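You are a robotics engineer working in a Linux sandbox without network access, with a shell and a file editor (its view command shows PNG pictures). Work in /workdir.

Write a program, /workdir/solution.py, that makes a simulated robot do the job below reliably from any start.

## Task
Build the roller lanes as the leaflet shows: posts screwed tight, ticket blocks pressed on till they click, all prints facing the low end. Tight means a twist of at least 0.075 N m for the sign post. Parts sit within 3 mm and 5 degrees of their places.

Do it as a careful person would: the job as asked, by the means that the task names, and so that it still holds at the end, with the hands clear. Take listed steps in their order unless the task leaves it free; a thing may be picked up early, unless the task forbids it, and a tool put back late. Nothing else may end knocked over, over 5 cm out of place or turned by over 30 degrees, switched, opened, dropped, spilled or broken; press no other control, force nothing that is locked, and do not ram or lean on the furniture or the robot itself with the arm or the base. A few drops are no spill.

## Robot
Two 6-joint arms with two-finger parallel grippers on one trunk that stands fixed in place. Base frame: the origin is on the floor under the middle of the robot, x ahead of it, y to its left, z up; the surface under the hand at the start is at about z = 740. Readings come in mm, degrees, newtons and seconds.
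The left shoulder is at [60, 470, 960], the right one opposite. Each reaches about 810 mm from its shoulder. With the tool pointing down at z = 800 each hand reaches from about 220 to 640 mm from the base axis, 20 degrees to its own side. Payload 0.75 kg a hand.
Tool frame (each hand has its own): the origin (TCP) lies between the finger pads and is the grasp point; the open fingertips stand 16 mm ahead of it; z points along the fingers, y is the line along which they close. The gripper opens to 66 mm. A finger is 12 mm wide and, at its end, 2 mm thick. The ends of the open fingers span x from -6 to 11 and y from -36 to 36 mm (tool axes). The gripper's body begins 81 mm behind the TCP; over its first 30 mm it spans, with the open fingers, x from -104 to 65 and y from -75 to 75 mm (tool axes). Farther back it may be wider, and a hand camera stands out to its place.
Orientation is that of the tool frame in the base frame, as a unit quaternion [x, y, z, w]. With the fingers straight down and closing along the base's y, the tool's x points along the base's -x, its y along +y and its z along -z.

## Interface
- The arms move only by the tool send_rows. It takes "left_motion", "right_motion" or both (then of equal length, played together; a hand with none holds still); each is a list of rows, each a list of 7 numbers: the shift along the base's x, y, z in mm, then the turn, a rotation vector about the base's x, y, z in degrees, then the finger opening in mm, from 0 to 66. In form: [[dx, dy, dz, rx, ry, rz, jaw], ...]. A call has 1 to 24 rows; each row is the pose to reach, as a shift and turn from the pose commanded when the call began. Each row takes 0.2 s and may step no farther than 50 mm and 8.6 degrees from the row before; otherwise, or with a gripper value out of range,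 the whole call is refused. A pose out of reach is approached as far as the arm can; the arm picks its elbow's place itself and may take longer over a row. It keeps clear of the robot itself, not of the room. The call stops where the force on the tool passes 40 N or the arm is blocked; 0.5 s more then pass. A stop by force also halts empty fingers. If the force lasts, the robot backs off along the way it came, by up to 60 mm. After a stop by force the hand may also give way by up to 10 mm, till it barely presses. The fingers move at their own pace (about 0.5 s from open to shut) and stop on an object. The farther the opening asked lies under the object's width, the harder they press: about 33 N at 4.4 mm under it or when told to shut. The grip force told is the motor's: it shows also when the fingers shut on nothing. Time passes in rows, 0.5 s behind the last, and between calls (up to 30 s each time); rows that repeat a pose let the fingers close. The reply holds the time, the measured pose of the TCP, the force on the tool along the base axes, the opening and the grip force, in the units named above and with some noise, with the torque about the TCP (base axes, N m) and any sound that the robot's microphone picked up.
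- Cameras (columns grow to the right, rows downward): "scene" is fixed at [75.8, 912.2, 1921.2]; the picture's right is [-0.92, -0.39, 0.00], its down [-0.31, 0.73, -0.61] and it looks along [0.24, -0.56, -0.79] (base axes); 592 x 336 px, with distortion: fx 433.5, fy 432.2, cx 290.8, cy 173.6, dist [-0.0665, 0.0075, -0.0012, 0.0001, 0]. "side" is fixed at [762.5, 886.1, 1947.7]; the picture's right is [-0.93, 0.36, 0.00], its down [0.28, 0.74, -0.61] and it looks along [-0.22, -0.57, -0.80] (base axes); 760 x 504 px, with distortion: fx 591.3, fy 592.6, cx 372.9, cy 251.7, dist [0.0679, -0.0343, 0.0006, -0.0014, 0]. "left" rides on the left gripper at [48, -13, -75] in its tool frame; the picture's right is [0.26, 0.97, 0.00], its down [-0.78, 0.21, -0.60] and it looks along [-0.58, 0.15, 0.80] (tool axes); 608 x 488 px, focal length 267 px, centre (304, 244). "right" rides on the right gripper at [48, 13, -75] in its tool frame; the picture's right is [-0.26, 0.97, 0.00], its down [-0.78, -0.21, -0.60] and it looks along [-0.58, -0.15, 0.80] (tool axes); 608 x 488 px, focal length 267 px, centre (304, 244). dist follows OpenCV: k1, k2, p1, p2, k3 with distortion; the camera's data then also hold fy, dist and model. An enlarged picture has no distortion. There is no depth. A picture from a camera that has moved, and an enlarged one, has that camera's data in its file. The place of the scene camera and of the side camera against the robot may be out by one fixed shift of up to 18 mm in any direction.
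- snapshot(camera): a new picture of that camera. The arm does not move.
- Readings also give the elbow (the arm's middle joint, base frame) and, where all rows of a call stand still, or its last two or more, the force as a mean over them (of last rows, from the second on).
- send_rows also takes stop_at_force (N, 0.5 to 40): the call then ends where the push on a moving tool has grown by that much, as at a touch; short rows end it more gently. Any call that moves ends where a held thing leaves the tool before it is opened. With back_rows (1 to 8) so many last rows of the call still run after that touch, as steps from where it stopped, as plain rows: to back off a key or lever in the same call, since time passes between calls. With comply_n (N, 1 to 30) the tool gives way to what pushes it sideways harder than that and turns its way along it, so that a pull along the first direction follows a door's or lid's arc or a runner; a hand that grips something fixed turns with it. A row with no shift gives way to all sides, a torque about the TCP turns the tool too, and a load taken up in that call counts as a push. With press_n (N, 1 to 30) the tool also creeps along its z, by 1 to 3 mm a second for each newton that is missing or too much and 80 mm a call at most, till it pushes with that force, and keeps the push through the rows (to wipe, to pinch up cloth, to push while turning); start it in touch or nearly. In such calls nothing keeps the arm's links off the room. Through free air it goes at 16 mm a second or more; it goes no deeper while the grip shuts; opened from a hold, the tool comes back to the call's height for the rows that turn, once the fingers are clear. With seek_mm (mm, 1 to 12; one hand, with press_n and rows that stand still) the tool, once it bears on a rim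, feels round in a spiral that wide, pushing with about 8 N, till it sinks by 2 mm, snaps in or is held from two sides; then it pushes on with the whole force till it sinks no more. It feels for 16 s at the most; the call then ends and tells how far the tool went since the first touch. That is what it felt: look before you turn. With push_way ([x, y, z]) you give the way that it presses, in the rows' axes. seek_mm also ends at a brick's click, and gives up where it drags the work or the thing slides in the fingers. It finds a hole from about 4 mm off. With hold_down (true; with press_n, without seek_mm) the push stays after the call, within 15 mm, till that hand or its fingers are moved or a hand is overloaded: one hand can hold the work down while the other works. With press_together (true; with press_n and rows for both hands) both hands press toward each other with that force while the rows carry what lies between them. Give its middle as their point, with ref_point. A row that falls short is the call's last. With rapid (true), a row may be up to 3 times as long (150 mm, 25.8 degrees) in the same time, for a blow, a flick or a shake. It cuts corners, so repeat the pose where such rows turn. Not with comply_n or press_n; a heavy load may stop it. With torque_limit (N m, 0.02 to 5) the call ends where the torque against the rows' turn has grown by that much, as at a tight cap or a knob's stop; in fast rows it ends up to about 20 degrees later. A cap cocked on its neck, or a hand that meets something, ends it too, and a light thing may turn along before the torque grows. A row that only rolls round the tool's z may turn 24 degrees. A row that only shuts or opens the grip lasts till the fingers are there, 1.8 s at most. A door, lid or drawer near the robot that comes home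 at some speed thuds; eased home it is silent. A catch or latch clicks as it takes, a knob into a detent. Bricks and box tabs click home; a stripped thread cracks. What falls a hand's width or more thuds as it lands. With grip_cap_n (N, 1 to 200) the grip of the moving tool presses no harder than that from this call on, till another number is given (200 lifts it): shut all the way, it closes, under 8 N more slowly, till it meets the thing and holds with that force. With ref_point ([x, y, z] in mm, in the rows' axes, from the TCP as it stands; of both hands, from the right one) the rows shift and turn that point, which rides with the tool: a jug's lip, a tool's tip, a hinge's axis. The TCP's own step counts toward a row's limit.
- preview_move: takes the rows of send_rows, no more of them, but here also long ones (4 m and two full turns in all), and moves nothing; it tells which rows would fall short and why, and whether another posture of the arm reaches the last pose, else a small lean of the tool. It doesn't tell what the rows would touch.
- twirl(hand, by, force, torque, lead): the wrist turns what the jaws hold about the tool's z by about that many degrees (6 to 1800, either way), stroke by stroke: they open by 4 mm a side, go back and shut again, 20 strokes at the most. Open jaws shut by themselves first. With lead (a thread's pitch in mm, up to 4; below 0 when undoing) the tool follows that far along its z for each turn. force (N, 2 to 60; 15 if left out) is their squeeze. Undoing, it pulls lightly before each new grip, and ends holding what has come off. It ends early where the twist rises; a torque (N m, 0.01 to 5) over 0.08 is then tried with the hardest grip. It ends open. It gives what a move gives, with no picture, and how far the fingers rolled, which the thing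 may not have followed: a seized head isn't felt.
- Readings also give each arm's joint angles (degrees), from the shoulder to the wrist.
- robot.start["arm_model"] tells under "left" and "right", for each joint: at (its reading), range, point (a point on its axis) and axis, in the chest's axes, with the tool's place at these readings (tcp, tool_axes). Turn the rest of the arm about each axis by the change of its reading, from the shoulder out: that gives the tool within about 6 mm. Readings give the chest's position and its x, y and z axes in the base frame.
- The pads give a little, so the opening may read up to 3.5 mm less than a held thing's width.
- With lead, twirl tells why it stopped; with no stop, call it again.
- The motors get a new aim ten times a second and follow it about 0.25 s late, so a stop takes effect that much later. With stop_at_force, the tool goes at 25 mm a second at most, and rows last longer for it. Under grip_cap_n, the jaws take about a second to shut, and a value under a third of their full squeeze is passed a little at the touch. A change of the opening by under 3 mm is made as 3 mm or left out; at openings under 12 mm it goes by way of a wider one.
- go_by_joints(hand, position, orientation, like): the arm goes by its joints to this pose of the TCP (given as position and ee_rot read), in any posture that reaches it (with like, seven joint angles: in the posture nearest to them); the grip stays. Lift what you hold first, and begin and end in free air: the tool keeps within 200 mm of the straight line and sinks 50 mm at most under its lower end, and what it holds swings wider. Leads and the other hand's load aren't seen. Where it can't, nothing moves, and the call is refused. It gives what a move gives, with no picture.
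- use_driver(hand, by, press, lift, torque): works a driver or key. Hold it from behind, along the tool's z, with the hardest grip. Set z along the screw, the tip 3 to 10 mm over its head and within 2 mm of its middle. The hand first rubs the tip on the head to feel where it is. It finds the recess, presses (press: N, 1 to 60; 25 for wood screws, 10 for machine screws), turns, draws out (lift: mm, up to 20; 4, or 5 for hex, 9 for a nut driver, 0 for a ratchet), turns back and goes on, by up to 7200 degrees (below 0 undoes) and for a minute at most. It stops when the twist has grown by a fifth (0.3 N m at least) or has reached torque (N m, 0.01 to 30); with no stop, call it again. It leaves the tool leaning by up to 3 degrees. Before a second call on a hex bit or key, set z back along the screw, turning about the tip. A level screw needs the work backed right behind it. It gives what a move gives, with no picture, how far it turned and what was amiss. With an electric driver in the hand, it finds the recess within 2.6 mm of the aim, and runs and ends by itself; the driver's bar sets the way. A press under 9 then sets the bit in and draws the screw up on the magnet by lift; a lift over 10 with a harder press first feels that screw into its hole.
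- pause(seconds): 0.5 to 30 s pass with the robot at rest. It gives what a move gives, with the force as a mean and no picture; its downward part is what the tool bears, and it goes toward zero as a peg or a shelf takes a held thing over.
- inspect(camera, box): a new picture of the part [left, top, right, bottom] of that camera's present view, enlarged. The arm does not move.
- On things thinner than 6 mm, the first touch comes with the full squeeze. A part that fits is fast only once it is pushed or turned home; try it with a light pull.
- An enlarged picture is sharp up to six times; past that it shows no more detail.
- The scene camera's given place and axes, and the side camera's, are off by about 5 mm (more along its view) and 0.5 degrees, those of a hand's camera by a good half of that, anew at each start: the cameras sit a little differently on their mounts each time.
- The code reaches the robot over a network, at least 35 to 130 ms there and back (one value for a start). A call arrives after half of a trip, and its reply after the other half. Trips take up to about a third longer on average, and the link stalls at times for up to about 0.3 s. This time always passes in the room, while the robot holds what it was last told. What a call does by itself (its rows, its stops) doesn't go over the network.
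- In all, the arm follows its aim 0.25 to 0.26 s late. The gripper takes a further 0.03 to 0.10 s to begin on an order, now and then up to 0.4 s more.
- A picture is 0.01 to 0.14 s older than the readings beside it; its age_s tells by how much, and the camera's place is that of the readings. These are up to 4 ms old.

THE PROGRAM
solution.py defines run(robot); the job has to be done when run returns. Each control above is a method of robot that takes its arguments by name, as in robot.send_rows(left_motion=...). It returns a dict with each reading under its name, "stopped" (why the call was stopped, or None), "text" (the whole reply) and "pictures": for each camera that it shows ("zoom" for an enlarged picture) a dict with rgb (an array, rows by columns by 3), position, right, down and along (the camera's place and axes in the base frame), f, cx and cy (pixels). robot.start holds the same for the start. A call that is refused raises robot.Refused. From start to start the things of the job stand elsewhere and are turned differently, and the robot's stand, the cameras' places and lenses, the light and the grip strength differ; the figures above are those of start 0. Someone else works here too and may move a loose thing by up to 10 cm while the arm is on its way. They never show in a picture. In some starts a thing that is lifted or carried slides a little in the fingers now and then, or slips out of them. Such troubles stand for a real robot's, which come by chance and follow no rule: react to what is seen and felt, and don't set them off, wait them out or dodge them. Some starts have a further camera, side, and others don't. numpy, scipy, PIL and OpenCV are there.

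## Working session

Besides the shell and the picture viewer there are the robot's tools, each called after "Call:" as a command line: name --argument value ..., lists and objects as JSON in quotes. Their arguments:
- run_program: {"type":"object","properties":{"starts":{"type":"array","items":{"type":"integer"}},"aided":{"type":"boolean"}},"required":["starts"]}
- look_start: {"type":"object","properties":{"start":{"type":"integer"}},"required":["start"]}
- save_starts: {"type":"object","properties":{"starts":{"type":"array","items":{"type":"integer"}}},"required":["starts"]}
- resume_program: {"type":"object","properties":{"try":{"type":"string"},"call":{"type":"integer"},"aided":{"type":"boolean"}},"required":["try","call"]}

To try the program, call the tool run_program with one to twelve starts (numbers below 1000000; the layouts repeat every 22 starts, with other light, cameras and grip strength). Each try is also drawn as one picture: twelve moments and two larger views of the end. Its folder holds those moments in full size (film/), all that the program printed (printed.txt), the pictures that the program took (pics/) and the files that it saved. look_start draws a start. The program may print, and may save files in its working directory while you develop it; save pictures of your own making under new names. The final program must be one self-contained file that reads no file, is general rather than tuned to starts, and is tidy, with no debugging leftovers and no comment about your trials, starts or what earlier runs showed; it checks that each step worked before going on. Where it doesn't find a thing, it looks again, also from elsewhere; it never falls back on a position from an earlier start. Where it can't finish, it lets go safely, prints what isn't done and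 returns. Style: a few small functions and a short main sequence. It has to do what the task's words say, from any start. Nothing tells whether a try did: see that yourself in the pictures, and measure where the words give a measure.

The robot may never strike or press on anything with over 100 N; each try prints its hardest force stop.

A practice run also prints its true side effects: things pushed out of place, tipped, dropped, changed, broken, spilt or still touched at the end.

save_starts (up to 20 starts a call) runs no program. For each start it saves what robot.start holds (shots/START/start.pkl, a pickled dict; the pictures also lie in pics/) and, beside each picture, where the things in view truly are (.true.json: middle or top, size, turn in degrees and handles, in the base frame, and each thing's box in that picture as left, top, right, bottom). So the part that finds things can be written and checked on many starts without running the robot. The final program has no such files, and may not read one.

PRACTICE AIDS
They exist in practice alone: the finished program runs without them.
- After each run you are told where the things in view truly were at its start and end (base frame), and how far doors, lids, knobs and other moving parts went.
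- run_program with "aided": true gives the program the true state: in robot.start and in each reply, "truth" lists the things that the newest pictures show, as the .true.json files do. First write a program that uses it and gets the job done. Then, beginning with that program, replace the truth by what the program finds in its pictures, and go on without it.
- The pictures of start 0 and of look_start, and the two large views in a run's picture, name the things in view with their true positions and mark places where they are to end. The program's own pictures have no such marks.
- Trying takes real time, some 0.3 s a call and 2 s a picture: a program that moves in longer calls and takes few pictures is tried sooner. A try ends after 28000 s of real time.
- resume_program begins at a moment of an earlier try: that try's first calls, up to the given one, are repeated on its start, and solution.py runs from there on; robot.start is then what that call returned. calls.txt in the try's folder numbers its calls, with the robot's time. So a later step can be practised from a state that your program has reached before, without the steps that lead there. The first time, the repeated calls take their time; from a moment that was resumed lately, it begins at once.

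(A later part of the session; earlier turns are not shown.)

Call:
run_program --starts '[20,21,140,141,142,143,144,145]'

```text
start 20: the program ran to its end; ended at 2404 s after 1191 calls; force stops 0; side effects: none; picture: runs/049_start20/film.png
truly, at the start (base frame, mm): lane deck middle [409.0, 143.0, 756.0], turned -78.0 degrees; side rail middle [397.0, -55.0, 778.0], turned -90.0 degrees; side rail middle [398.0, -105.0, 778.0], turned -90.0 degrees; side rail middle [398.0, -155.0, 778.0], turned -90.0 degrees; roller middle [342.0, 502.0, 757.0], turned -90.0 degrees; roller middle [296.0, 613.0, 751.0], turned 43.0 degrees; roller middle [590.0, 573.0, 751.0], turned -148.0 degrees; roller middle [498.0, 502.0, 757.0], turned -90.0 degrees; roller middle [288.0, 269.0, 751.0], turned -15.0 degrees; roller middle [406.0, 636.0, 751.0], turned -41.0 degrees; roller middle [446.0, 378.0, 757.0], turned -90.0 degrees; roller middle [675.0, 97.0, 751.0], turned 173.0 degrees; front stop middle [313.0, -240.0, 774.0], turned -90.0 degrees; front stop middle [363.0, -240.0, 774.0], turned -90.0 degrees; header sign middle [701.0, -235.0, 765.0], turned 59.0 degrees; sign post middle [438.0, -215.0, 815.0], turned -90.0 degrees
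truly, at the end (base frame, mm): lane deck middle [370.0, 151.0, 756.0], turned -88.0 degrees; side rail middle [370.0, 151.0, 783.0], turned -88.0 degrees; side rail middle [366.0, 247.0, 784.0], turned -88.0 degrees; side rail middle [373.0, 55.0, 784.0], turned -88.0 degrees; roller middle [308.0, 196.0, 780.0], turned 92.0 degrees; roller middle [456.0, 105.0, 795.0], turned -88.0 degrees; roller middle [404.0, 199.0, 790.0], turned 92.0 degrees; roller middle [452.0, 202.0, 795.0], turned 92.0 degrees; roller middle [408.0, 104.0, 790.0], turned 92.0 degrees; roller middle [356.0, 197.0, 785.0], turned -88.0 degrees; roller middle [312.0, 99.0, 780.0], turned -88.0 degrees; roller middle [360.0, 101.0, 785.0], turned -88.0 degrees; front stop middle [313.0, -240.0, 774.0], turned -90.0 degrees; front stop middle [363.0, -240.0, 774.0], turned -90.0 degrees; header sign middle [368.0, -412.0, 765.0], turned 149.0 degrees; sign post middle [494.0, 204.0, 821.0], turned -102.0 degrees
Trouble: the left arm was stopped: stopped in row 5 (left hand): the held thing left the tool; the commanded pose is now the measured one
Trouble: the left arm was stopped: stopped in row 4 (left hand): the held thing left the tool; the commanded pose is now the measured one
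Trouble: the left arm was stopped: stopped in row 6 (left hand): the held thing left the tool; the commanded pose is now the measured one
Trouble: the yellow block is out of reach
Trouble: the yellow block is out of reach
Trouble: the yellow block is not where it was
Trouble: the yellow block is not where it was
Not done: set yellow block, set orange block, set stop, set stop, set header

start 21: the program ran to its end; ended at 2654 s after 1493 calls; force stops 0; side effects: none; picture: runs/049_start21/film.png
truly, at the start (base frame, mm): lane deck middle [526.0, 44.0, 756.0], turned -92.0 degrees; side rail middle [496.0, -126.0, 778.0], turned -85.0 degrees; side rail middle [500.0, -175.0, 778.0], turned -85.0 degrees; side rail middle [504.0, -225.0, 778.0], turned -85.0 degrees; roller middle [380.0, 345.0, 751.0], turned -73.0 degrees; roller middle [650.0, 505.0, 751.0], turned -176.0 degrees; roller middle [726.0, 382.0, 751.0], turned -135.0 degrees; roller middle [515.0, 534.0, 751.0], turned -170.0 degrees; roller middle [444.0, 271.0, 757.0], turned -92.0 degrees; roller middle [496.0, 270.0, 757.0], turned -92.0 degrees; roller middle [623.0, 310.0, 757.0], turned 94.0 degrees; roller middle [443.0, 443.0, 757.0], turned 0.0 degrees; front stop middle [427.0, -317.0, 774.0], turned -85.0 degrees; front stop middle [476.0, -313.0, 774.0], turned -85.0 degrees; header sign middle [788.0, -303.0, 765.0], turned 176.0 degrees; sign post middle [549.0, -282.0, 815.0], turned -85.0 degrees
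truly, at the end (base frame, mm): lane deck middle [460.0, 72.0, 756.0], turned -92.0 degrees; side rail middle [458.0, -24.0, 783.0], turned -92.0 degrees; side rail middle [460.0, 72.0, 783.0], turned -92.0 degrees; side rail middle [463.0, 168.0, 783.0], turned -92.0 degrees; roller middle [498.0, 118.0, 790.0], turned 88.0 degrees; roller middle [543.0, 22.0, 795.0], turned 89.0 degrees; roller middle [400.0, 25.0, 780.0], turned 89.0 degrees; roller middle [546.0, 117.0, 795.0], turned 88.0 degrees; roller middle [449.0, 121.0, 785.0], turned 88.0 degrees; roller middle [496.0, 23.0, 790.0], turned -91.0 degrees; roller middle [402.0, 123.0, 780.0], turned 88.0 degrees; roller middle [448.0, 24.0, 785.0], turned -91.0 degrees; front stop middle [366.0, 27.0, 797.0], turned 89.0 degrees; front stop middle [368.0, 124.0, 797.0], turned -92.0 degrees; header sign middle [585.0, 69.0, 886.0], turned -91.0 degrees; sign post middle [585.0, 21.0, 821.0], turned -126.0 degrees
Trouble: the left arm was stopped: stopped in row 1 (left hand): the held thing left the tool; the commanded pose is now the measured one
Trouble: the fingers missed the yellow block

start 140: the program ran to its end; ended at 2087 s after 1087 calls; force stops 0; side effects: none; picture: runs/049_start140/film.png
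truly, at the start (base frame, mm): lane deck middle [490.0, -27.0, 756.0], turned -88.0 degrees; side rail middle [449.0, -223.0, 778.0], turned -84.0 degrees; side rail middle [454.0, -273.0, 778.0], turned -84.0 degrees; side rail middle [459.0, -323.0, 778.0], turned -84.0 degrees; roller middle [314.0, 381.0, 751.0], turned -80.0 degrees; roller middle [481.0, 335.0, 757.0], turned -94.0 degrees; roller middle [533.0, 332.0, 757.0], turned -94.0 degrees; roller middle [585.0, 328.0, 757.0], turned -94.0 degrees; roller middle [519.0, 477.0, 751.0], turned 18.0 degrees; roller middle [420.0, 161.0, 757.0], turned -86.0 degrees; roller middle [526.0, 208.0, 757.0], turned -94.0 degrees; roller middle [577.0, 205.0, 757.0], turned -94.0 degrees; front stop middle [382.0, -415.0, 774.0], turned -84.0 degrees; front stop middle [432.0, -411.0, 774.0], turned -84.0 degrees; header sign middle [710.0, -266.0, 765.0], turned -22.0 degrees; sign post middle [504.0, -378.0, 815.0], turned -84.0 degrees
truly, at the end (base frame, mm): lane deck middle [412.0, -64.0, 756.0], turned -88.0 degrees; side rail middle [409.0, 32.0, 783.0], turned -88.0 degrees; side rail middle [412.0, -64.0, 783.0], turned -88.0 degrees; side rail middle [416.0, -160.0, 783.0], turned -88.0 degrees; roller middle [495.0, -13.0, 795.0], turned 92.0 degrees; roller middle [401.0, -113.0, 785.0], turned 92.0 degrees; roller middle [399.0, -18.0, 785.0], turned -88.0 degrees; roller middle [353.0, -116.0, 780.0], turned -88.0 degrees; roller middle [446.0, -17.0, 790.0], turned 92.0 degrees; roller middle [450.0, -111.0, 790.0], turned -88.0 degrees; roller middle [498.0, -109.0, 795.0], turned 92.0 degrees; roller middle [351.0, -19.0, 780.0], turned -89.0 degrees; front stop middle [317.0, -19.0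, 797.0], turned -88.0 degrees; front stop middle [320.0, -114.0, 797.0], turned -88.0 degrees; header sign middle [535.0, -60.0, 886.0], turned -88.0 degrees; sign post middle [536.0, -11.0, 821.0], turned -118.0 degrees

start 141: the program ran to its end; ended at 2221 s after 1178 calls; force stops 0; side effects: none; picture: runs/049_start141/film.png
truly, at the start (base frame, mm): lane deck middle [438.0, 48.0, 756.0], turned -90.0 degrees; side rail middle [444.0, -136.0, 778.0], turned -90.0 degrees; side rail middle [445.0, -186.0, 778.0], turned -90.0 degrees; side rail middle [445.0, -236.0, 778.0], turned -90.0 degrees; roller middle [313.0, 392.0, 751.0], turned -107.0 degrees; roller middle [424.0, 541.0, 754.0], turned 100.0 degrees; roller middle [564.0, 232.0, 751.0], turned 95.0 degrees; roller middle [475.0, 335.0, 757.0], turned 84.0 degrees; roller middle [264.0, 228.0, 751.0], turned -95.0 degrees; roller middle [373.0, 273.0, 757.0], turned 65.0 degrees; roller middle [522.0, 476.0, 757.0], turned 176.0 degrees; roller middle [623.0, 258.0, 751.0], turned -112.0 degrees; front stop middle [361.0, -322.0, 774.0], turned -90.0 degrees; front stop middle [411.0, -321.0, 774.0], turned -90.0 degrees; header sign middle [692.0, -92.0, 765.0], turned 143.0 degrees; sign post middle [486.0, -296.0, 815.0], turned -90.0 degrees
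truly, at the end (base frame, mm): lane deck middle [410.0, 54.0, 756.0], turned -88.0 degrees; side rail middle [407.0, 150.0, 783.0], turned -88.0 degrees; side rail middle [410.0, 54.0, 783.0], turned -89.0 degrees; side rail middle [414.0, -42.0, 783.0], turned -88.0 degrees; roller middle [351.0, 4.0, 780.0], turned 92.0 degrees; roller middle [445.0, 102.0, 790.0], turned 92.0 degrees; roller middle [448.0, 6.0, 790.0], turned 92.0 degrees; roller middle [492.0, 103.0, 795.0], turned 92.0 degrees; roller middle [496.0, 9.0, 795.0], turned -88.0 degrees; roller middle [400.0, 4.0, 785.0], turned -88.0 degrees; roller middle [397.0, 101.0, 785.0], turned 92.0 degrees; roller middle [349.0, 100.0, 780.0], turned -88.0 degrees; front stop middle [314.0, 100.0, 797.0], turned 92.0 degrees; front stop middle [318.0, 2.0, 797.0], turned 92.0 degrees; header sign middle [535.0, 58.0, 886.0], turned -88.0 degrees; sign post middle [535.0, 106.0, 821.0], turned 0.0 degrees
Trouble: the roller is not where it was

start 142: the program ran to its end; ended at 2118 s after 1085 calls; force stops 0; side effects: none; picture: runs/049_start142/film.png
truly, at the start (base frame, mm): lane deck middle [531.0, 40.0, 756.0], turned -86.0 degrees; side rail middle [440.0, -175.0, 778.0], turned -85.0 degrees; side rail middle [444.0, -224.0, 778.0], turned -85.0 degrees; side rail middle [448.0, -274.0, 778.0], turned -85.0 degrees; roller middle [324.0, 463.0, 751.0], turned 62.0 degrees; roller middle [411.0, 196.0, 751.0], turned -1.0 degrees; roller middle [496.0, 402.0, 757.0], turned -90.0 degrees; roller middle [400.0, 481.0, 755.0], turned -103.0 degrees; roller middle [581.0, 532.0, 751.0], turned -20.0 degrees; roller middle [323.0, 19.0, 751.0], turned -80.0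 degrees; roller middle [625.0, 370.0, 751.0], turned 175.0 degrees; roller middle [548.0, 278.0, 757.0], turned -90.0 degrees; front stop middle [370.0, -366.0, 774.0], turned -85.0 degrees; front stop middle [420.0, -362.0, 774.0], turned -85.0 degrees; header sign middle [655.0, -404.0, 765.0], turned 90.0 degrees; sign post middle [493.0, -331.0, 815.0], turned -85.0 degrees
truly, at the end (base frame, mm): lane deck middle [436.0, 71.0, 756.0], turned -86.0 degrees; side rail middle [430.0, 167.0, 783.0], turned -87.0 degrees; side rail middle [435.0, 71.0, 783.0], turned -86.0 degrees; side rail middle [441.0, -25.0, 783.0], turned -87.0 degrees; roller middle [427.0, 21.0, 785.0], turned 93.0 degrees; roller middle [522.0, 27.0, 795.0], turned 93.0 degrees; roller middle [378.0, 19.0, 780.0], turned 93.0 degrees; roller middle [469.0, 120.0, 790.0], turned -87.0 degrees; roller middle [517.0, 125.0, 795.0], turned 93.0 degrees; roller middle [421.0, 117.0, 785.0], turned 93.0 degrees; roller middle [474.0, 25.0, 790.0], turned 94.0 degrees; roller middle [373.0, 114.0, 780.0], turned 93.0 degrees; front stop middle [339.0, 113.0, 797.0], turned 93.0 degrees; front stop middle [344.0, 18.0, 797.0], turned 94.0 degrees; header sign middle [560.0, 78.0, 886.0], turned -86.0 degrees; sign post middle [558.0, 127.0, 821.0], turned -2.0 degrees

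start 143: the program ran to its end; ended at 2173 s after 1114 calls; force stops 0; side effects: none; picture: runs/049_start143/film.png
truly, at the start (base frame, mm): lane deck middle [520.0, 101.0, 756.0], turned -1.0 degrees; side rail middle [522.0, -103.0, 778.0], turned -103.0 degrees; side rail middle [511.0, -152.0, 778.0], turned -103.0 degrees; side rail middle [499.0, -200.0, 778.0], turned -103.0 degrees; roller middle [339.0, 515.0, 754.0], turned 170.0 degrees; roller middle [320.0, 372.0, 751.0], turned 95.0 degrees; roller middle [482.0, 552.0, 751.0], turned -19.0 degrees; roller middle [548.0, 452.0, 757.0], turned -90.0 degrees; roller middle [360.0, 144.0, 751.0], turned 84.0 degrees; roller middle [444.0, 328.0, 757.0], turned -90.0 degrees; roller middle [637.0, 549.0, 751.0], turned 154.0 degrees; roller middle [667.0, 279.0, 751.0], turned -94.0 degrees; front stop middle [397.0, -264.0, 774.0], turned -103.0 degrees; front stop middle [446.0, -275.0, 774.0], turned -103.0 degrees; header sign middle [326.0, -271.0, 765.0], turned -93.0 degrees; sign post middle [524.0, -268.0, 815.0], turned -103.0 degrees
truly, at the end (base frame, mm): lane deck middle [454.0, 103.0, 756.0], turned -1.0 degrees; side rail middle [359.0, 105.0, 783.0], turned -1.0 degrees; side rail middle [455.0, 103.0, 783.0], turned -1.0 degrees; side rail middle [551.0, 101.0, 783.0], turned -1.0 degrees; roller middle [504.0, 137.0, 790.0], turned -1.0 degrees; roller middle [409.0, 139.0, 790.0], turned -1.0 degrees; roller middle [501.0, 41.0, 780.0], turned 179.0 degrees; roller middle [405.0, 91.0, 785.0], turned -1.0 degrees; roller middle [408.0, 187.0, 795.0], turned -1.0 degrees; roller middle [503.0, 89.0, 785.0], turned -1.0 degrees; roller middle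 [504.0, 186.0, 795.0], turned 179.0 degrees; roller middle [406.0, 44.0, 780.0], turned -1.0 degrees; front stop middle [404.0, 10.0, 797.0], turned -1.0 degrees; front stop middle [500.0, 8.0, 797.0], turned -2.0 degrees; header sign middle [458.0, 226.0, 886.0], turned -1.0 degrees; sign post middle [409.0, 230.0, 821.0], turned 145.0 degrees

start 144: the program ran to its end; ended at 2040 s after 1095 calls; force stops 0; side effects: none; picture: runs/049_start144/film.png
truly, at the start (base frame, mm): lane deck middle [579.0, 37.0, 756.0], turned -81.0 degrees; side rail middle [539.0, -160.0, 778.0], turned -93.0 degrees; side rail middle [536.0, -210.0, 778.0], turned -93.0 degrees; side rail middle [534.0, -260.0, 778.0], turned -93.0 degrees; roller middle [519.0, 287.0, 757.0], turned -99.0 degrees; roller middle [501.0, 470.0, 756.0], turned -103.0 degrees; roller middle [546.0, 402.0, 757.0], turned -90.0 degrees; roller middle [648.0, 512.0, 751.0], turned -36.0 degrees; roller middle [372.0, 363.0, 751.0], turned 134.0 degrees; roller middle [445.0, 222.0, 757.0], turned 21.0 degrees; roller middle [733.0, 235.0, 751.0], turned -93.0 degrees; roller middle [598.0, 278.0, 757.0], turned -90.0 degrees; front stop middle [444.0, -341.0, 774.0], turned -93.0 degrees; front stop middle [494.0, -343.0, 774.0], turned -93.0 degrees; header sign middle [759.0, -295.0, 765.0], turned 88.0 degrees; sign post middle [570.0, -322.0, 815.0], turned -93.0 degrees
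truly, at the end (base frame, mm): lane deck middle [473.0, 70.0, 756.0], turned -83.0 degrees; side rail middle [461.0, 165.0, 784.0], turned -83.0 degrees; side rail middle [473.0, 70.0, 783.0], turned -82.0 degrees; side rail middle [485.0, -25.0, 783.0], turned -83.0 degrees; roller middle [515.0, 26.0, 790.0], turned -83.0 degrees; roller middle [456.0, 115.0, 785.0], turned -83.0 degrees; roller middle [562.0, 34.0, 795.0], turned -83.0 degrees; roller middle [468.0, 20.0, 785.0], turned -83.0 degrees; roller middle [551.0, 127.0, 795.0], turned 97.0 degrees; roller middle [503.0, 122.0, 790.0], turned 97.0 degrees; roller middle [766.0, 232.0, 751.0], turned -93.0 degrees; roller middle [420.0, 14.0, 780.0], turned -83.0 degrees; front stop middle [444.0, -340.0, 774.0], turned -93.0 degrees; front stop middle [494.0, -343.0, 774.0], turned -93.0 degrees; header sign middle [477.0, -515.0, 765.0], turned 88.0 degrees; sign post middle [592.0, 133.0, 821.0], turned 24.0 degrees
Trouble: the fingers missed the roller
Trouble: the roller is out of reach
Trouble: the roller is out of reach
Trouble: the roller is out of reach
Trouble: the roller is out of reach
Trouble: the roller is out of reach
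Not done: set roller, set yellow block, set orange block, set stop, set stop, set header

start 145: the program ran to its end; ended at 1901 s after 990 calls; force stops 0; side effects: none; picture: runs/049_start145/film.png
truly, at the start (base frame, mm): lane deck middle [423.0, -63.0, 756.0], turned -98.0 degrees; side rail middle [430.0, -260.0, 778.0], turned -94.0 degrees; side rail middle [427.0, -310.0, 778.0], turned -94.0 degrees; side rail middle [424.0, -360.0, 778.0], turned -94.0 degrees; roller middle [331.0, 391.0, 754.0], turned 119.0 degrees; roller middle [421.0, 185.0, 757.0], turned 93.0 degrees; roller middle [539.0, 151.0, 751.0], turned -102.0 degrees; roller middle [498.0, 302.0, 757.0], turned -90.0 degrees; roller middle [364.0, 142.0, 757.0], turned -88.0 degrees; roller middle [477.0, 436.0, 751.0], turned 6.0 degrees; roller middle [616.0, 132.0, 751.0], turned 54.0 degrees; roller middle [465.0, 134.0, 757.0], turned -92.0 degrees; front stop middle [334.0, -439.0, 774.0], turned -94.0 degrees; front stop middle [384.0, -442.0, 774.0], turned -94.0 degrees; header sign middle [680.0, -157.0, 765.0], turned -121.0 degrees; sign post middle [460.0, -422.0, 815.0], turned -94.0 degrees
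truly, at the end (base frame, mm): lane deck middle [423.0, -64.0, 756.0], turned -98.0 degrees; side rail middle [409.0, -159.0, 783.0], turned -98.0 degrees; side rail middle [422.0, -64.0, 783.0], turned -98.0 degrees; side rail middle [437.0, 31.0, 783.0], turned -98.0 degrees; roller middle [452.0, -118.0, 790.0], turned 82.0 degrees; roller middle [513.0, -29.0, 795.0], turned -99.0 degrees; roller middle [370.0, -9.0, 780.0], turned -99.0 degrees; roller middle [465.0, -22.0, 790.0], turned 81.0 degrees; roller middle [403.0, -111.0, 785.0], turned -98.0 degrees; roller middle [418.0, -15.0, 785.0], turned 81.0 degrees; roller middle [357.0, -104.0, 780.0], turned -98.0 degrees; roller middle [499.0, -124.0, 795.0], turned -98.0 degrees; front stop middle [323.0, -97.0, 797.0], turned -98.0 degrees; front stop middle [337.0, -2.0, 797.0], turned -99.0 degrees; header sign middle [545.0, -82.0, 886.0], turned -98.0 degrees; sign post middle [541.0, -129.0, 821.0], turned 142.0 degrees
Trouble: the roller is not where it was
```

View /workdir/runs/049_start20/film.png

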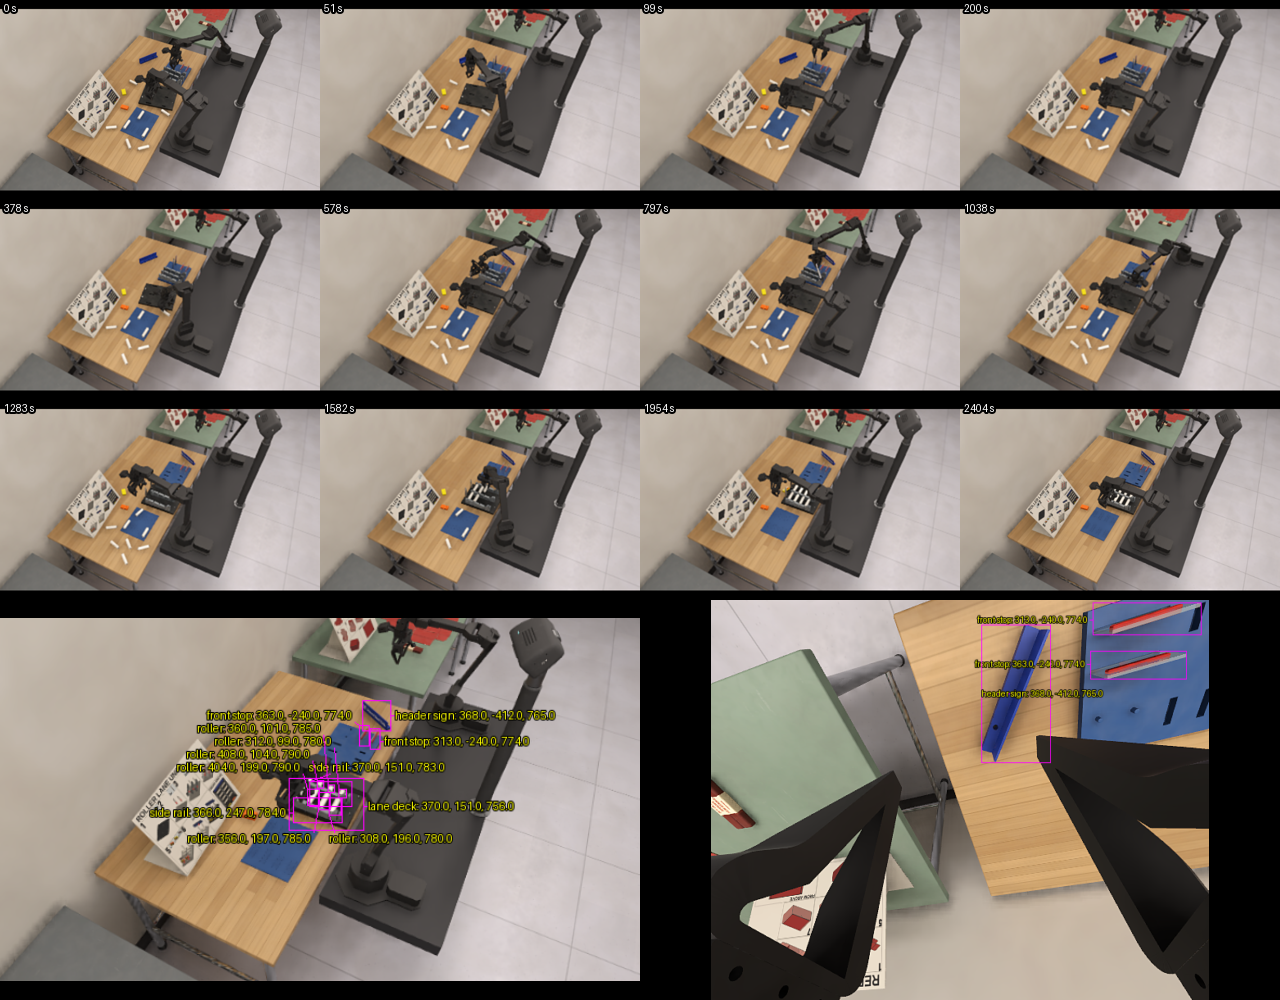

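```bash
cd /workdir; ls runs/049_start20 | head; ls runs/049_start20/pics | wc -l; tail -5 runs/049_start20/calls.txt | cut -c1-250; grep -n "left the tool" runs/049_start20/calls.txt | cut -c1-250; cat src/g_world.py src/i_plan.py
```

```text
calls.txt
film
film.png
pics
printed.txt
solution.py
518
1187 2394.9 s send_rows
1188 2396.3 s send_rows
1189 2397.3 s send_rows
1190 2402.3 s send_rows
1191 2403.8 s send_rows


# ---------------------------------------------------------------- the things on the table

PALM_SPANS = [((-30, 30), (-75, 75), (-111, -78)), ((-28, 28), (-58, 58), (-78, -62)),
              ((-104, -30), (-25, 25), (-135, -81)), ((30, 66), (-32, 32), (-100, -64)),
              ((-42, 42), (-42, 42), (-235, -111))]
PALM = Shape([corners(*spans) for spans in PALM_SPANS])
PALM_POINTS = np.vstack([corners(*(np.linspace(a, b, (b - a) // 26 + 2) for a, b in spans)) for spans in PALM_SPANS])


@lru_cache(maxsize=32)
def hand(opening):
    return fingers(opening) + PALM


def apart(one, here, other, there):
    """About how far two shapes are from each other."""
    into = inverse(here) @ there
    return min(one.distance(carry(into, other.cloud)).min(), other.distance(carry(inverse(into), one.cloud)).min())


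def spins(axis, step):
    return np.array([pose(by=axis * degrees) for degrees in range(0, 360, step)])


def pinch(points, axis, width, depth, cost=0.0, rolls=(np.eye(4),), step=10):
    """Grips that close along an axis, from all sides: the tool's pose, the point held, the width and a cost."""
    first = np.cross(axis, Z if axis[2] == 0 else X)
    frame = pose(by=np.column_stack([first, axis, np.cross(first, axis)]))
    flips = spins(Z, 180) if len(rolls) == 1 else [np.eye(4)]
    return [(roll @ pose(point) @ frame @ flip @ tilt @ pose((-2.5, 0, -depth)), point, width, cost)
            for point in points for roll in rolls for flip in flips for tilt in spins(Y, step)]


class Kind:
    """A sort of thing: its shape, its colours, how it can lie, its way into its seat, its grips and symmetries.

    The way is the height at which it enters, the height under which it is home, and the push that it may need.
    A mark is a patch on a face (its middle and two half sides) that bears a print or a hole (1) or is plain (-1).
    """

    def __init__(self, name, shape, colours, rests=(0 * X,), way=(0, 0, 0), grips=(), same=(np.eye(4),), marks=()):
        self.name, self.shape, self.colours, (self.entry, self.home, self.push) = name, shape, colours.split(), way
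        self.same, self.marks, self.unusual = np.array(same), marks, 0.25 * (name == "header")
        self.painted = Shape(shape.solids[1:]) if name == "stop" else shape
        self.middle, self.pivot = ((cloud.min(0) + cloud.max(0)) / 2 for cloud in (shape.cloud, self.painted.cloud))
        self.rests = [pose(by=by) @ pose(-self.pivot) for by in rests]
        self.rests = [shifted(rest, -carry(rest, shape.cloud)[:, 2].min() * UP) for rest in self.rests]
        self.grips, self.points, self.widths, self.costs = (np.array([grip[k] for grip in grips]) for k in range(4))

    @cached_property
    def likeness(self):
        """For each grip a number that it shares with those that the part's symmetry makes the same."""
        alike = (self.same[:, None] @ self.grips).reshape(len(self.same), -1, 16)
        return (alike @ np.sqrt(np.arange(2, 18))).min(0).round(3)

    def sits(self, place, seat):
        """Whether a part in this pose is true in a seat, if not yet quite down."""
        points = carry(inverse(seat) @ place, self.shape.cloud)
        rise = np.clip((points - self.shape.cloud)[:, 2].mean(), 0, self.home)
        return self.shape.distance(points - rise * Z).max() < 4

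    def opening(self, k, play=12):
        return min(self.widths[k] + play, 66)

    @lru_cache(maxsize=None)
    def fits(self, k):
        """Whether the open hand in this grip stays clear of the part itself."""
        return apart(hand(self.opening(k)), self.grips[k], self.shape, np.eye(4)) > 1.5


ROLLS, SPINS = spins(X, 15), spins(Z, 15)
BLOCK_GRIPS = (pinch([(0, 0, 21)], Y, 18, 6) + pinch([(x, 0, 24) for x in (-18, -9, 0, 9, 18)], Y, 18, 8, 0.4)
               + pinch([(x, 0, 28) for x in (-12, 0, 12)], Y, 18, 10, 1, step=5)
               + pinch([(x, 0, 16) for x in (-18, 0, 18)], Z, 32, 11, 0.2)
               + pinch([(x, y, 16) for x in (-18, 0, 18) for y in (-4, 4)], Z, 32, 11, 0.7)
               + pinch([(x, y, 16) for x in (-24, 24) for y in (-3, 3)], Z, 32, 11, 1.2)
               + pinch([(0, y, 16) for y in (-3, 3)], X, 60, 11, 2))
BLOCK_RESTS = [0 * X, 90 * X, 90 * Y, 180 * X, -90 * X, -90 * Y]
BLOCK_MARKS = [((0, -9, 16), 24 * X, 12 * Z, 1), ((0, 9, 16), 12 * Z, 24 * X, -1),
               ((0, 0, 0), 5 * Y, 9 * X, 1), ((0, 0, 32), 9 * X, 5 * Y, -1)]
KINDS = {kind.name: kind for kind in (
    Kind("deck", DECK, "dark grey"),
    Kind("mat", TRAY, "blue white"),
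    Kind("holder", HOLDER, "blue grey dark red"),
    Kind("post", POST, "pale grey dark", [90 * X], (11.5, 7.5, 7), same=SPINS,
         grips=pinch([(0, 0, 70)], Y, 15, 6, 0, SPINS) + pinch([(0, 0, 92), (0, 0, 44)], Y, 15, 6, 0.3, SPINS)
         + pinch([(0, 0, 25)], Y, 15, 6, 1, SPINS)),
    Kind("rail", RAIL, "pale grey dark", [90 * Y, -90 * Y], (11, 2.5, 8),
         grips=pinch([(0, 12, 27), (0, -36, 22)], X, 16, 5) + pinch([(0, 60, 32), (0, -78, 42)], X, 16, 5, 0.8)
         + pinch([(0, 12, 20)], Z, 40, 10, 1)),
    Kind("roller", ROLLER, "white", way=(24.5, 9, 0), same=np.concatenate([ROLLS, ROLLS @ flat(0, 0, 0, 180)]),
         grips=pinch([(0, 0, 0)], Y, 22, 9.5, 0, ROLLS) + pinch([(0, 0, 0)], Y, 22, 13, 0.5, ROLLS)
         + pinch([(-22, 0, 0), (22, 0, 0)], Y, 22, 13, 0.8, ROLLS)),
    Kind("stop", STOP, "red", [90 * X], (50.5, 6, 0), same=spins(Z, 180),
         grips=pinch([(0, 0, 42)], Y, 9, 7) + pinch([(-24, 0, 42), (24, 0, 42)], Y, 9, 7, 0.8)
         + pinch([(-30, 0, 30), (0, 0, 30), (30, 0, 30)], Z, 60, 14, 1)),
    Kind("yellow block", BLOCK, "yellow", BLOCK_RESTS, (12, 5, 6), BLOCK_GRIPS, marks=BLOCK_MARKS),
    Kind("orange block", BLOCK, "orange", BLOCK_RESTS, (12, 5, 6), BLOCK_GRIPS, marks=BLOCK_MARKS),
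    Kind("header", HEADER, "navy", [0 * X, 90 * X, -122 * X], (19, 8, 0),
         marks=[((0, -14, 25), 75 * X, 12 * Z, 1), ((0, -10, 28), 9 * Z, 75 * X, -1)],
         grips=pinch([(0, -12, 34)], Y, 4, 4) + pinch([(-35, -12, 34), (35, -12, 34)], Y, 4, 4, 0.5)
         + pinch([(-70, -12, 34), (70, -12, 34)], Y, 4, 4, 1.2)
         + pinch([(x, -11, 25) for x in (-40, 0, 40)], Z, 50, 5, 1)
         + pinch([(x, -8, 25) for x in (-40, 0, 40)], Z, 50, 10, 2.5)
         + pinch([(x, -12, 43) for x in (-50, 0, 50)], Y, 4, 6, 1.5)))}


class Thing:
    """A part or a fixture; one that sits in a fixture or a hand has its pose given in that one's frame."""

    def __init__(self, kind, local, fixture=None, stray=False):
        self.kind, self.shape, self.local, self.fixture = kind, kind.shape, local, fixture
        self.examined, self.stray, self.fast, self.grip = not kind.marks, stray, False, None

    @property
    def place(self):
        return self.fixture.place @ self.local if self.fixture else self.local

    @property
    def middle(self):
        return carry(self.place, self.kind.middle)


CORNER, CELL, SIZE = np.array([100.0, -850.0]), 2.0, np.array([425, 850])
GRID = np.dstack([*np.meshgrid(*(CORNER[k] + CELL * np.arange(SIZE[k]) for k in (0, 1))), np.zeros(SIZE[::-1])])


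def cells(points):
    return np.rint((points[..., :2] - CORNER) / CELL).clip(0, SIZE - 1).astype(np.int32)


def under(image, points):
    return image[tuple(cells(points).T[::-1])].T


def grown(image, by):
    return cv2.dilate(image, cv2.getStructuringElement(cv2.MORPH_ELLIPSE, (2 * round(by / CELL) + 1,) * 2))


def heights(things, ground=TABLE):
    result = np.full(SIZE[::-1], ground, np.float32)
    solids = [carry(thing.place, solid) for thing in things for solid in thing.shape.solids]
    for solid in sorted(solids, key=lambda s: s[:, 2].max()):
        cv2.fillConvexPoly(result, cv2.convexHull(cells(solid)), solid[:, 2].max())
    return result


class Relief:
    """The heights of things over the table and the shapes in the air, for a quick test of where a hand may be."""

    def __init__(self, things, ground, aloft=()):
        tops = heights(things, ground)
        self.tops, self.aloft = {margin: grown(tops, margin) for margin in (0, 2, 4, 10)}, aloft

    def room(self, points, margin=10):
        """How far some points keep above all that is there, or within a margin beside them."""
        above = points[:, 2] - under(self.tops[margin], points)
        beside = [shape.distance(carry(inverse(at), points)).min() for shape, at in self.aloft]
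        return min([above.min(initial=np.inf), *beside])

    def admits(self, tool, opening, least=0.5, margin=2):
        return (self.room(carry(tool, fingers(opening).cloud), margin) > least
                and self.room(carry(tool, PALM_POINTS), 10 if margin else 4) > 5)


# ---------------------------------------------------------------- planning

Grip = namedtuple("Grip", "arm k nudge opening")
DEAR = 7.0
NUDGES = np.array(list(itertools.product((0, -15, 15, -30, 30, -45, 45),
                                         (0, -8, 8, -20, 20, -32, 32, -44, 44, -54, 54))))


def strain(arm, tools, lift=0.0):
    """What tool poses cost an arm: leaning, the ends of its range and mishaps count; out of reach is endless."""
    lean, costs = angle(tools[..., :3, 2], -UP), np.full(tools.shape[:-2], np.inf)
    near = (lean < 75) & (arm.stretch(tools) < REACH)
    if near.any():
        spare = np.minimum(arm.spare(tools[near]), arm.spare(pose(lift * UP) @ tools[near]) + 3)
        far = (arm.stretch(tools[near]) - 560).clip(0)
        costs[near] = np.where(spare > 3, (lean[near] / 40) ** 2 + (far / 40) ** 2 + 6 / spare.clip(1), np.inf)
    for mishap in arm.mishaps:
        off = abs(tools - mishap)[..., :3, :]
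        costs += 0.4 * (DEAR - costs).clip(0) * (length(off[..., 3]) < 90) * (off[..., :3].max((-2, -1)) < 0.3)
    return costs


def cheapest(costs, limit=DEAR):
    """The indices of an array's entries under a limit, the least first."""
    under = np.argwhere(costs < limit)
    return [tuple(index) for index in under[np.argsort(costs[costs < limit], kind="stable")]]


def raised(arm, tool, by):
    """A pose higher up, drawn in toward the shoulder as far as the reach needs it."""
    tool = shifted(tool, by * UP)
    inward = unit((arm.shoulder - tool[:3, 3]) * [1, 1, 0])
    while arm.stretch(tool) > REACH - 2 and length((arm.shoulder - tool[:3, 3])[:2]) > 200:
        tool = shifted(tool, 2 * inward)
    return tool


def askew(kind, place, k, nudge):
    """The tool poses of some grips, turned about the point held: round the upright, and rolled across the jaws."""
    tools, points = place @ kind.grips[k], carry(place, kind.points[k])
    tools[..., :3, 3] -= points
    tools[..., :3, :] = turn(nudge[0] * UP) @ turn(nudge[1] * unit(np.cross(tools[..., :3, 1], UP))) @ tools[..., :3, :]
    tools[..., :3, 3] += points
    return tools


class Takes:
    """The ways for an arm to take a part. A loose part may be met askew, as the closing fingers swing it into line."""

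    def __init__(self, arm, thing, relief, nudged):
        self.arm, self.thing, self.relief = arm, thing, relief
        kind, place = thing.kind, thing.place
        self.nudges = NUDGES if nudged and not thing.fixture else NUDGES[:1]
        self.costs = np.full((len(self.nudges), len(kind.grips)), np.inf)
        axes = place[2, :3] @ kind.grips[:, :3, :3]
        ks = np.flatnonzero((axes[:, 2] < -0.2) & (abs(axes[:, 1]) < 0.6))
        for costs, nudge in zip(self.costs, self.nudges):
            costs[ks] = strain(arm, askew(kind, place, ks, nudge), 10) + kind.costs[ks] + length(nudge) / 20

    def grip(self, n, k):
        """This way as a grip, or None where the hand has no room."""
        kind, place, nudge = self.thing.kind, self.thing.place, self.nudges[n]
        tool, slant = askew(kind, place, k, nudge), 0.6 * abs(nudge[0]) + 0.4 * abs(nudge[1]) * (kind.name != "roller")
        for play, least in ((12, -2.5), (5, -3)) if n else ((12, 0.5),):
            opening = kind.opening(k, play + round(slant))
            if (self.relief.admits(tool, opening, least) and self.relief.admits(backed(tool, 20), opening)
                    and kind.fits(k) and (not n or self.swings(tool, opening, k, nudge))):
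                return Grip(self.arm, k, nudge, opening)

    def swings(self, tool, opening, k, nudge):
        """Whether the fingers get round the part as it lies, and it has room to swing into line."""
        kind, place = self.thing.kind, self.thing.place
        swung = carry(askew(kind, place, k, nudge * [1, 0]) @ inverse(kind.grips[k]), kind.shape.cloud)
        return (self.relief.room(swung[swung[:, 2] > TABLE + 12], 2) > -8
                and apart(hand(opening), tool, kind.shape, place) > 1.4)


class Sets:
    """What it costs an arm to set a part down, in each grip, at the best of some places."""

    def __init__(self, arm, kind, places, relief):
        self.arm, self.kind, self.places, self.relief = arm, kind, places, relief
        self.costs = strain(arm, places[:, None] @ kind.grips, kind.entry + 15) + kind.costs
        self.least, self.tried = self.costs.min(0, initial=np.inf), set()

    def cost(self, k):
        while (n := self.costs[:, k].argmin(), k) not in self.tried and self.costs[n, k] < DEAR:
            self.tried.add((n, k))
            tool, opening = self.places[n] @ self.kind.grips[k], self.kind.opening(k, 7)
            free = self.relief.admits(tool, opening) and self.kind.fits(k)
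            self.costs[n, k] += 0.7 * (not self.relief.admits(tool, opening, 3, 4)) if free else np.inf
        self.least[k] = self.costs[n, k] if self.costs[n, k] < DEAR else np.inf
        return self.least[k]


class Relay:
    """What it costs an arm to hand a part on to the arm that sets it down, in each grip."""

    def __init__(self, arm, onward):
        self.arm, self.kind, self.onward, self.relief = arm, onward.kind, onward, onward.relief
        self.least, self.known = self.kind.costs + onward.least.min() + 2.5, {}

    def cost(self, k):
        kind = self.kind
        if kind.likeness[k] not in self.known and len(self.known) < 100 and kind.fits(k):
            cost, _, _ = meeting(self.arm, inverse(kind.grips[k]), kind.widths[k], self.onward, 3, 7)
            self.known[kind.likeness[k]] = cost + 2
        return self.known.get(kind.likeness[k], np.inf)


@lru_cache(maxsize=2)
def offers(arm):
    """Tool poses in which an arm can hold a part out to the other one, and their costs."""
    tools = np.array([pointing((x, arm.sign * 15, 985), heading, lean, -arm.sign * toward) for x in (330, 400)
                      for heading in range(0, 360, 20) for lean in (15, 35, 55, 72) for toward in range(0, 181, 30)])
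    spare = np.minimum(arm.spare(tools), arm.spare(tools @ pose((0, 0, -60))))
    return tools[spare > 8], 6 / spare[spare > 8]


def meeting(giver, hold, width, onward, tries=15, clear=5):
    """The best way to pass a held part to the other hand: its cost, the giver's pose and the taker's grip."""
    taker, kind, (tools, costs), best = onward.arm, onward.kind, offers(giver), (np.inf, None, None)
    takings = hold @ kind.grips
    splay = angle(takings[:, :3, 2], Z)
    elsewhere = length(carry(hold, kind.points) - (2.5, 0, 8)) > 2 * clear
    awkward = np.where(elsewhere & (splay > 55), ((splay - 100) / 60) ** 2, np.inf)
    for k, in cheapest(awkward + onward.least, 2 * DEAR)[:600]:
        if awkward[k] + onward.least[k] > best[0] or not tries:
            break
        room = apart(hand(round(width)), np.eye(4), hand(kind.opening(k)), takings[k])
        if room > clear and apart(hand(round(width)), np.eye(4), hand(66), backed(takings[k], 55)) > clear + 2:
            spare = np.minimum(taker.spare(tools @ takings[k]), taker.spare(tools @ backed(takings[k], 70)))
            gap = giver.sign * (tools @ [0, 0, -HAND, 1] - tools @ takings[k] @ [0, 0, -HAND, 1])[:, 1]
            total = np.where((spare > 8) & (gap > 170), costs + 6 / spare.clip(1) + 60 / gap.clip(1), np.inf)
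            total += awkward[k]
            free = (n for n, in cheapest(total) if onward.relief.admits(tools[n], width, 30)
                    and onward.relief.admits(tools[n] @ takings[k], 66, 30))
            n = next(free, None)
            cost = np.inf if n is None else total[n] + onward.cost(k) + max(7 - room, 0)
            tries -= cost < np.inf
            if cost < best[0]:
                best = cost, tools[n], k
    return best


def plan(take, onward, limit):
    """The cost and the grip of the cheapest way under a limit to take a part and pass it on, or set it down."""
    best, floor = (limit, None), take.costs + onward.least
    for n, k in cheapest(floor, limit):
        if floor[n, k] > best[0] - 0.3:
            break
        grip = take.grip(n, k) if take.costs[n, k] + onward.least[k] < best[0] else None
        if grip and take.costs[n, k] + onward.cost(k) < best[0]:
            best = take.costs[n, k] + onward.cost(k), grip
    return best


def tiptoe(point, heading, lean, toward):
    """A tool pose that has the lowest corner of the shut finger tips at a point, and that corner."""
    tool, tips = pointing(point, heading, lean, toward), corners((-4, 10), (-2, 2), [17])
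    tip = np.average(tips, 0, np.exp(-2 * tips @ tool[2, :3]))
    return tool @ pose(-tip), tip


def pokes(arms, point, push=0 * X):
    """The ways to touch a point with the shut finger tips and go on by a push, the easiest first: arm, tool and tip."""
    ways = itertools.product(range(0, 360, 30), range(0, 61, 10), range(0, 360, 20))
    tools, tips = map(np.array, zip(*(tiptoe(point, *way) for way in ways)))
    costs = [np.maximum(strain(arm, tools, 20), strain(arm, pose(push) @ tools)) for arm in arms]
    return [(arms[side], tools[n], tips[n]) for side, n in cheapest(np.array(costs))]


def shoves(thing, tops):
    """Starting points and pushes that bring a part out from among other things, the most useful first."""
    cloud, found = carry(thing.place, thing.shape.cloud), []
    walls, steps = [grown(tops, margin) for margin in (0, 24)], np.arange(0, 71, 5)[:, None, None]
    for way in turn(np.arange(0, 360, 10)[:, None] * UP) @ X:
        hit, hemmed = ((under(wall, cloud + steps * way) > cloud[:, 2] + 5).mean(1) for wall in walls)
        run = np.cumprod(hit < hit[0] + 0.04).sum() - 1
        ahead, aside = (cloud - thing.middle) @ way, abs((cloud - thing.middle) @ np.cross(way, UP))
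        rear = (aside < 16) & (ahead < ahead[aside < 16].min(initial=0) + 8)
        if run > 4 and rear.any():
            start = cloud[rear].mean(0) - 14 * way
            start[2] = max(cloud[rear, 2].max() - 14, under(walls[0], start + steps[:run + 3] * way).max() + 4)
            found += [(hemmed[run] - run / 100, start, (5 * run + 8) * way)] * int(start[2] < cloud[rear, 2].max() - 4)
    return [way[1:] for way in sorted(found, key=lambda way: way[0])]


def travel(arm, goal, relief, points):
    """Swings an arm to a pose so that some points of the tool pass over or round whatever is in between."""
    ends = np.array([arm.tool, goal])
    rooms = {margin: [relief.room(carry(tool, points), margin) for tool in ends] for margin in relief.tops}

    def clear(tool, climb, most, *margins):
        rise = climb * length((ends - tool)[:, :3, 3]) - 4
        return all(relief.room(carry(tool, points), margin) > min(most, *(rooms[margin] + rise)) for margin in margins)

    cares = (0.5, 28, 10, 2), (0.2, 28, 10, 2), (0.5, 28, 10), (0.5, 28, 4), (0, 28, 10), (0, 8, 10), (0, 8, 4)
    asides = [(0, up) for up in range(0, 300, 50)] + [(90, 0), (90, 90)]
    detours = sorted(itertools.product(asides, repeat=2), key=np.sum)
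    for care, detour in itertools.product(cares, detours):
        marks = [raised(arm, backed(tool, by), up) for tool, (by, up) in zip(ends, detour) if by or up]
        joints = arm.joints(np.array([arm.tool, *marks, goal]))
        path = np.vstack([np.linspace(a, b, 8 + int(abs(b - a).max() / 3)) for a, b in zip(joints, joints[1:])])
        if all(arm.spare(mark) > 0 for mark in marks) and all(clear(arm.forward(q), *care) for q in path):
            if care != cares[0]: say("  low way", care)
            return arm.swing(*marks, goal)
    raise Trouble("no free way for the %s hand" % arm.side)
```

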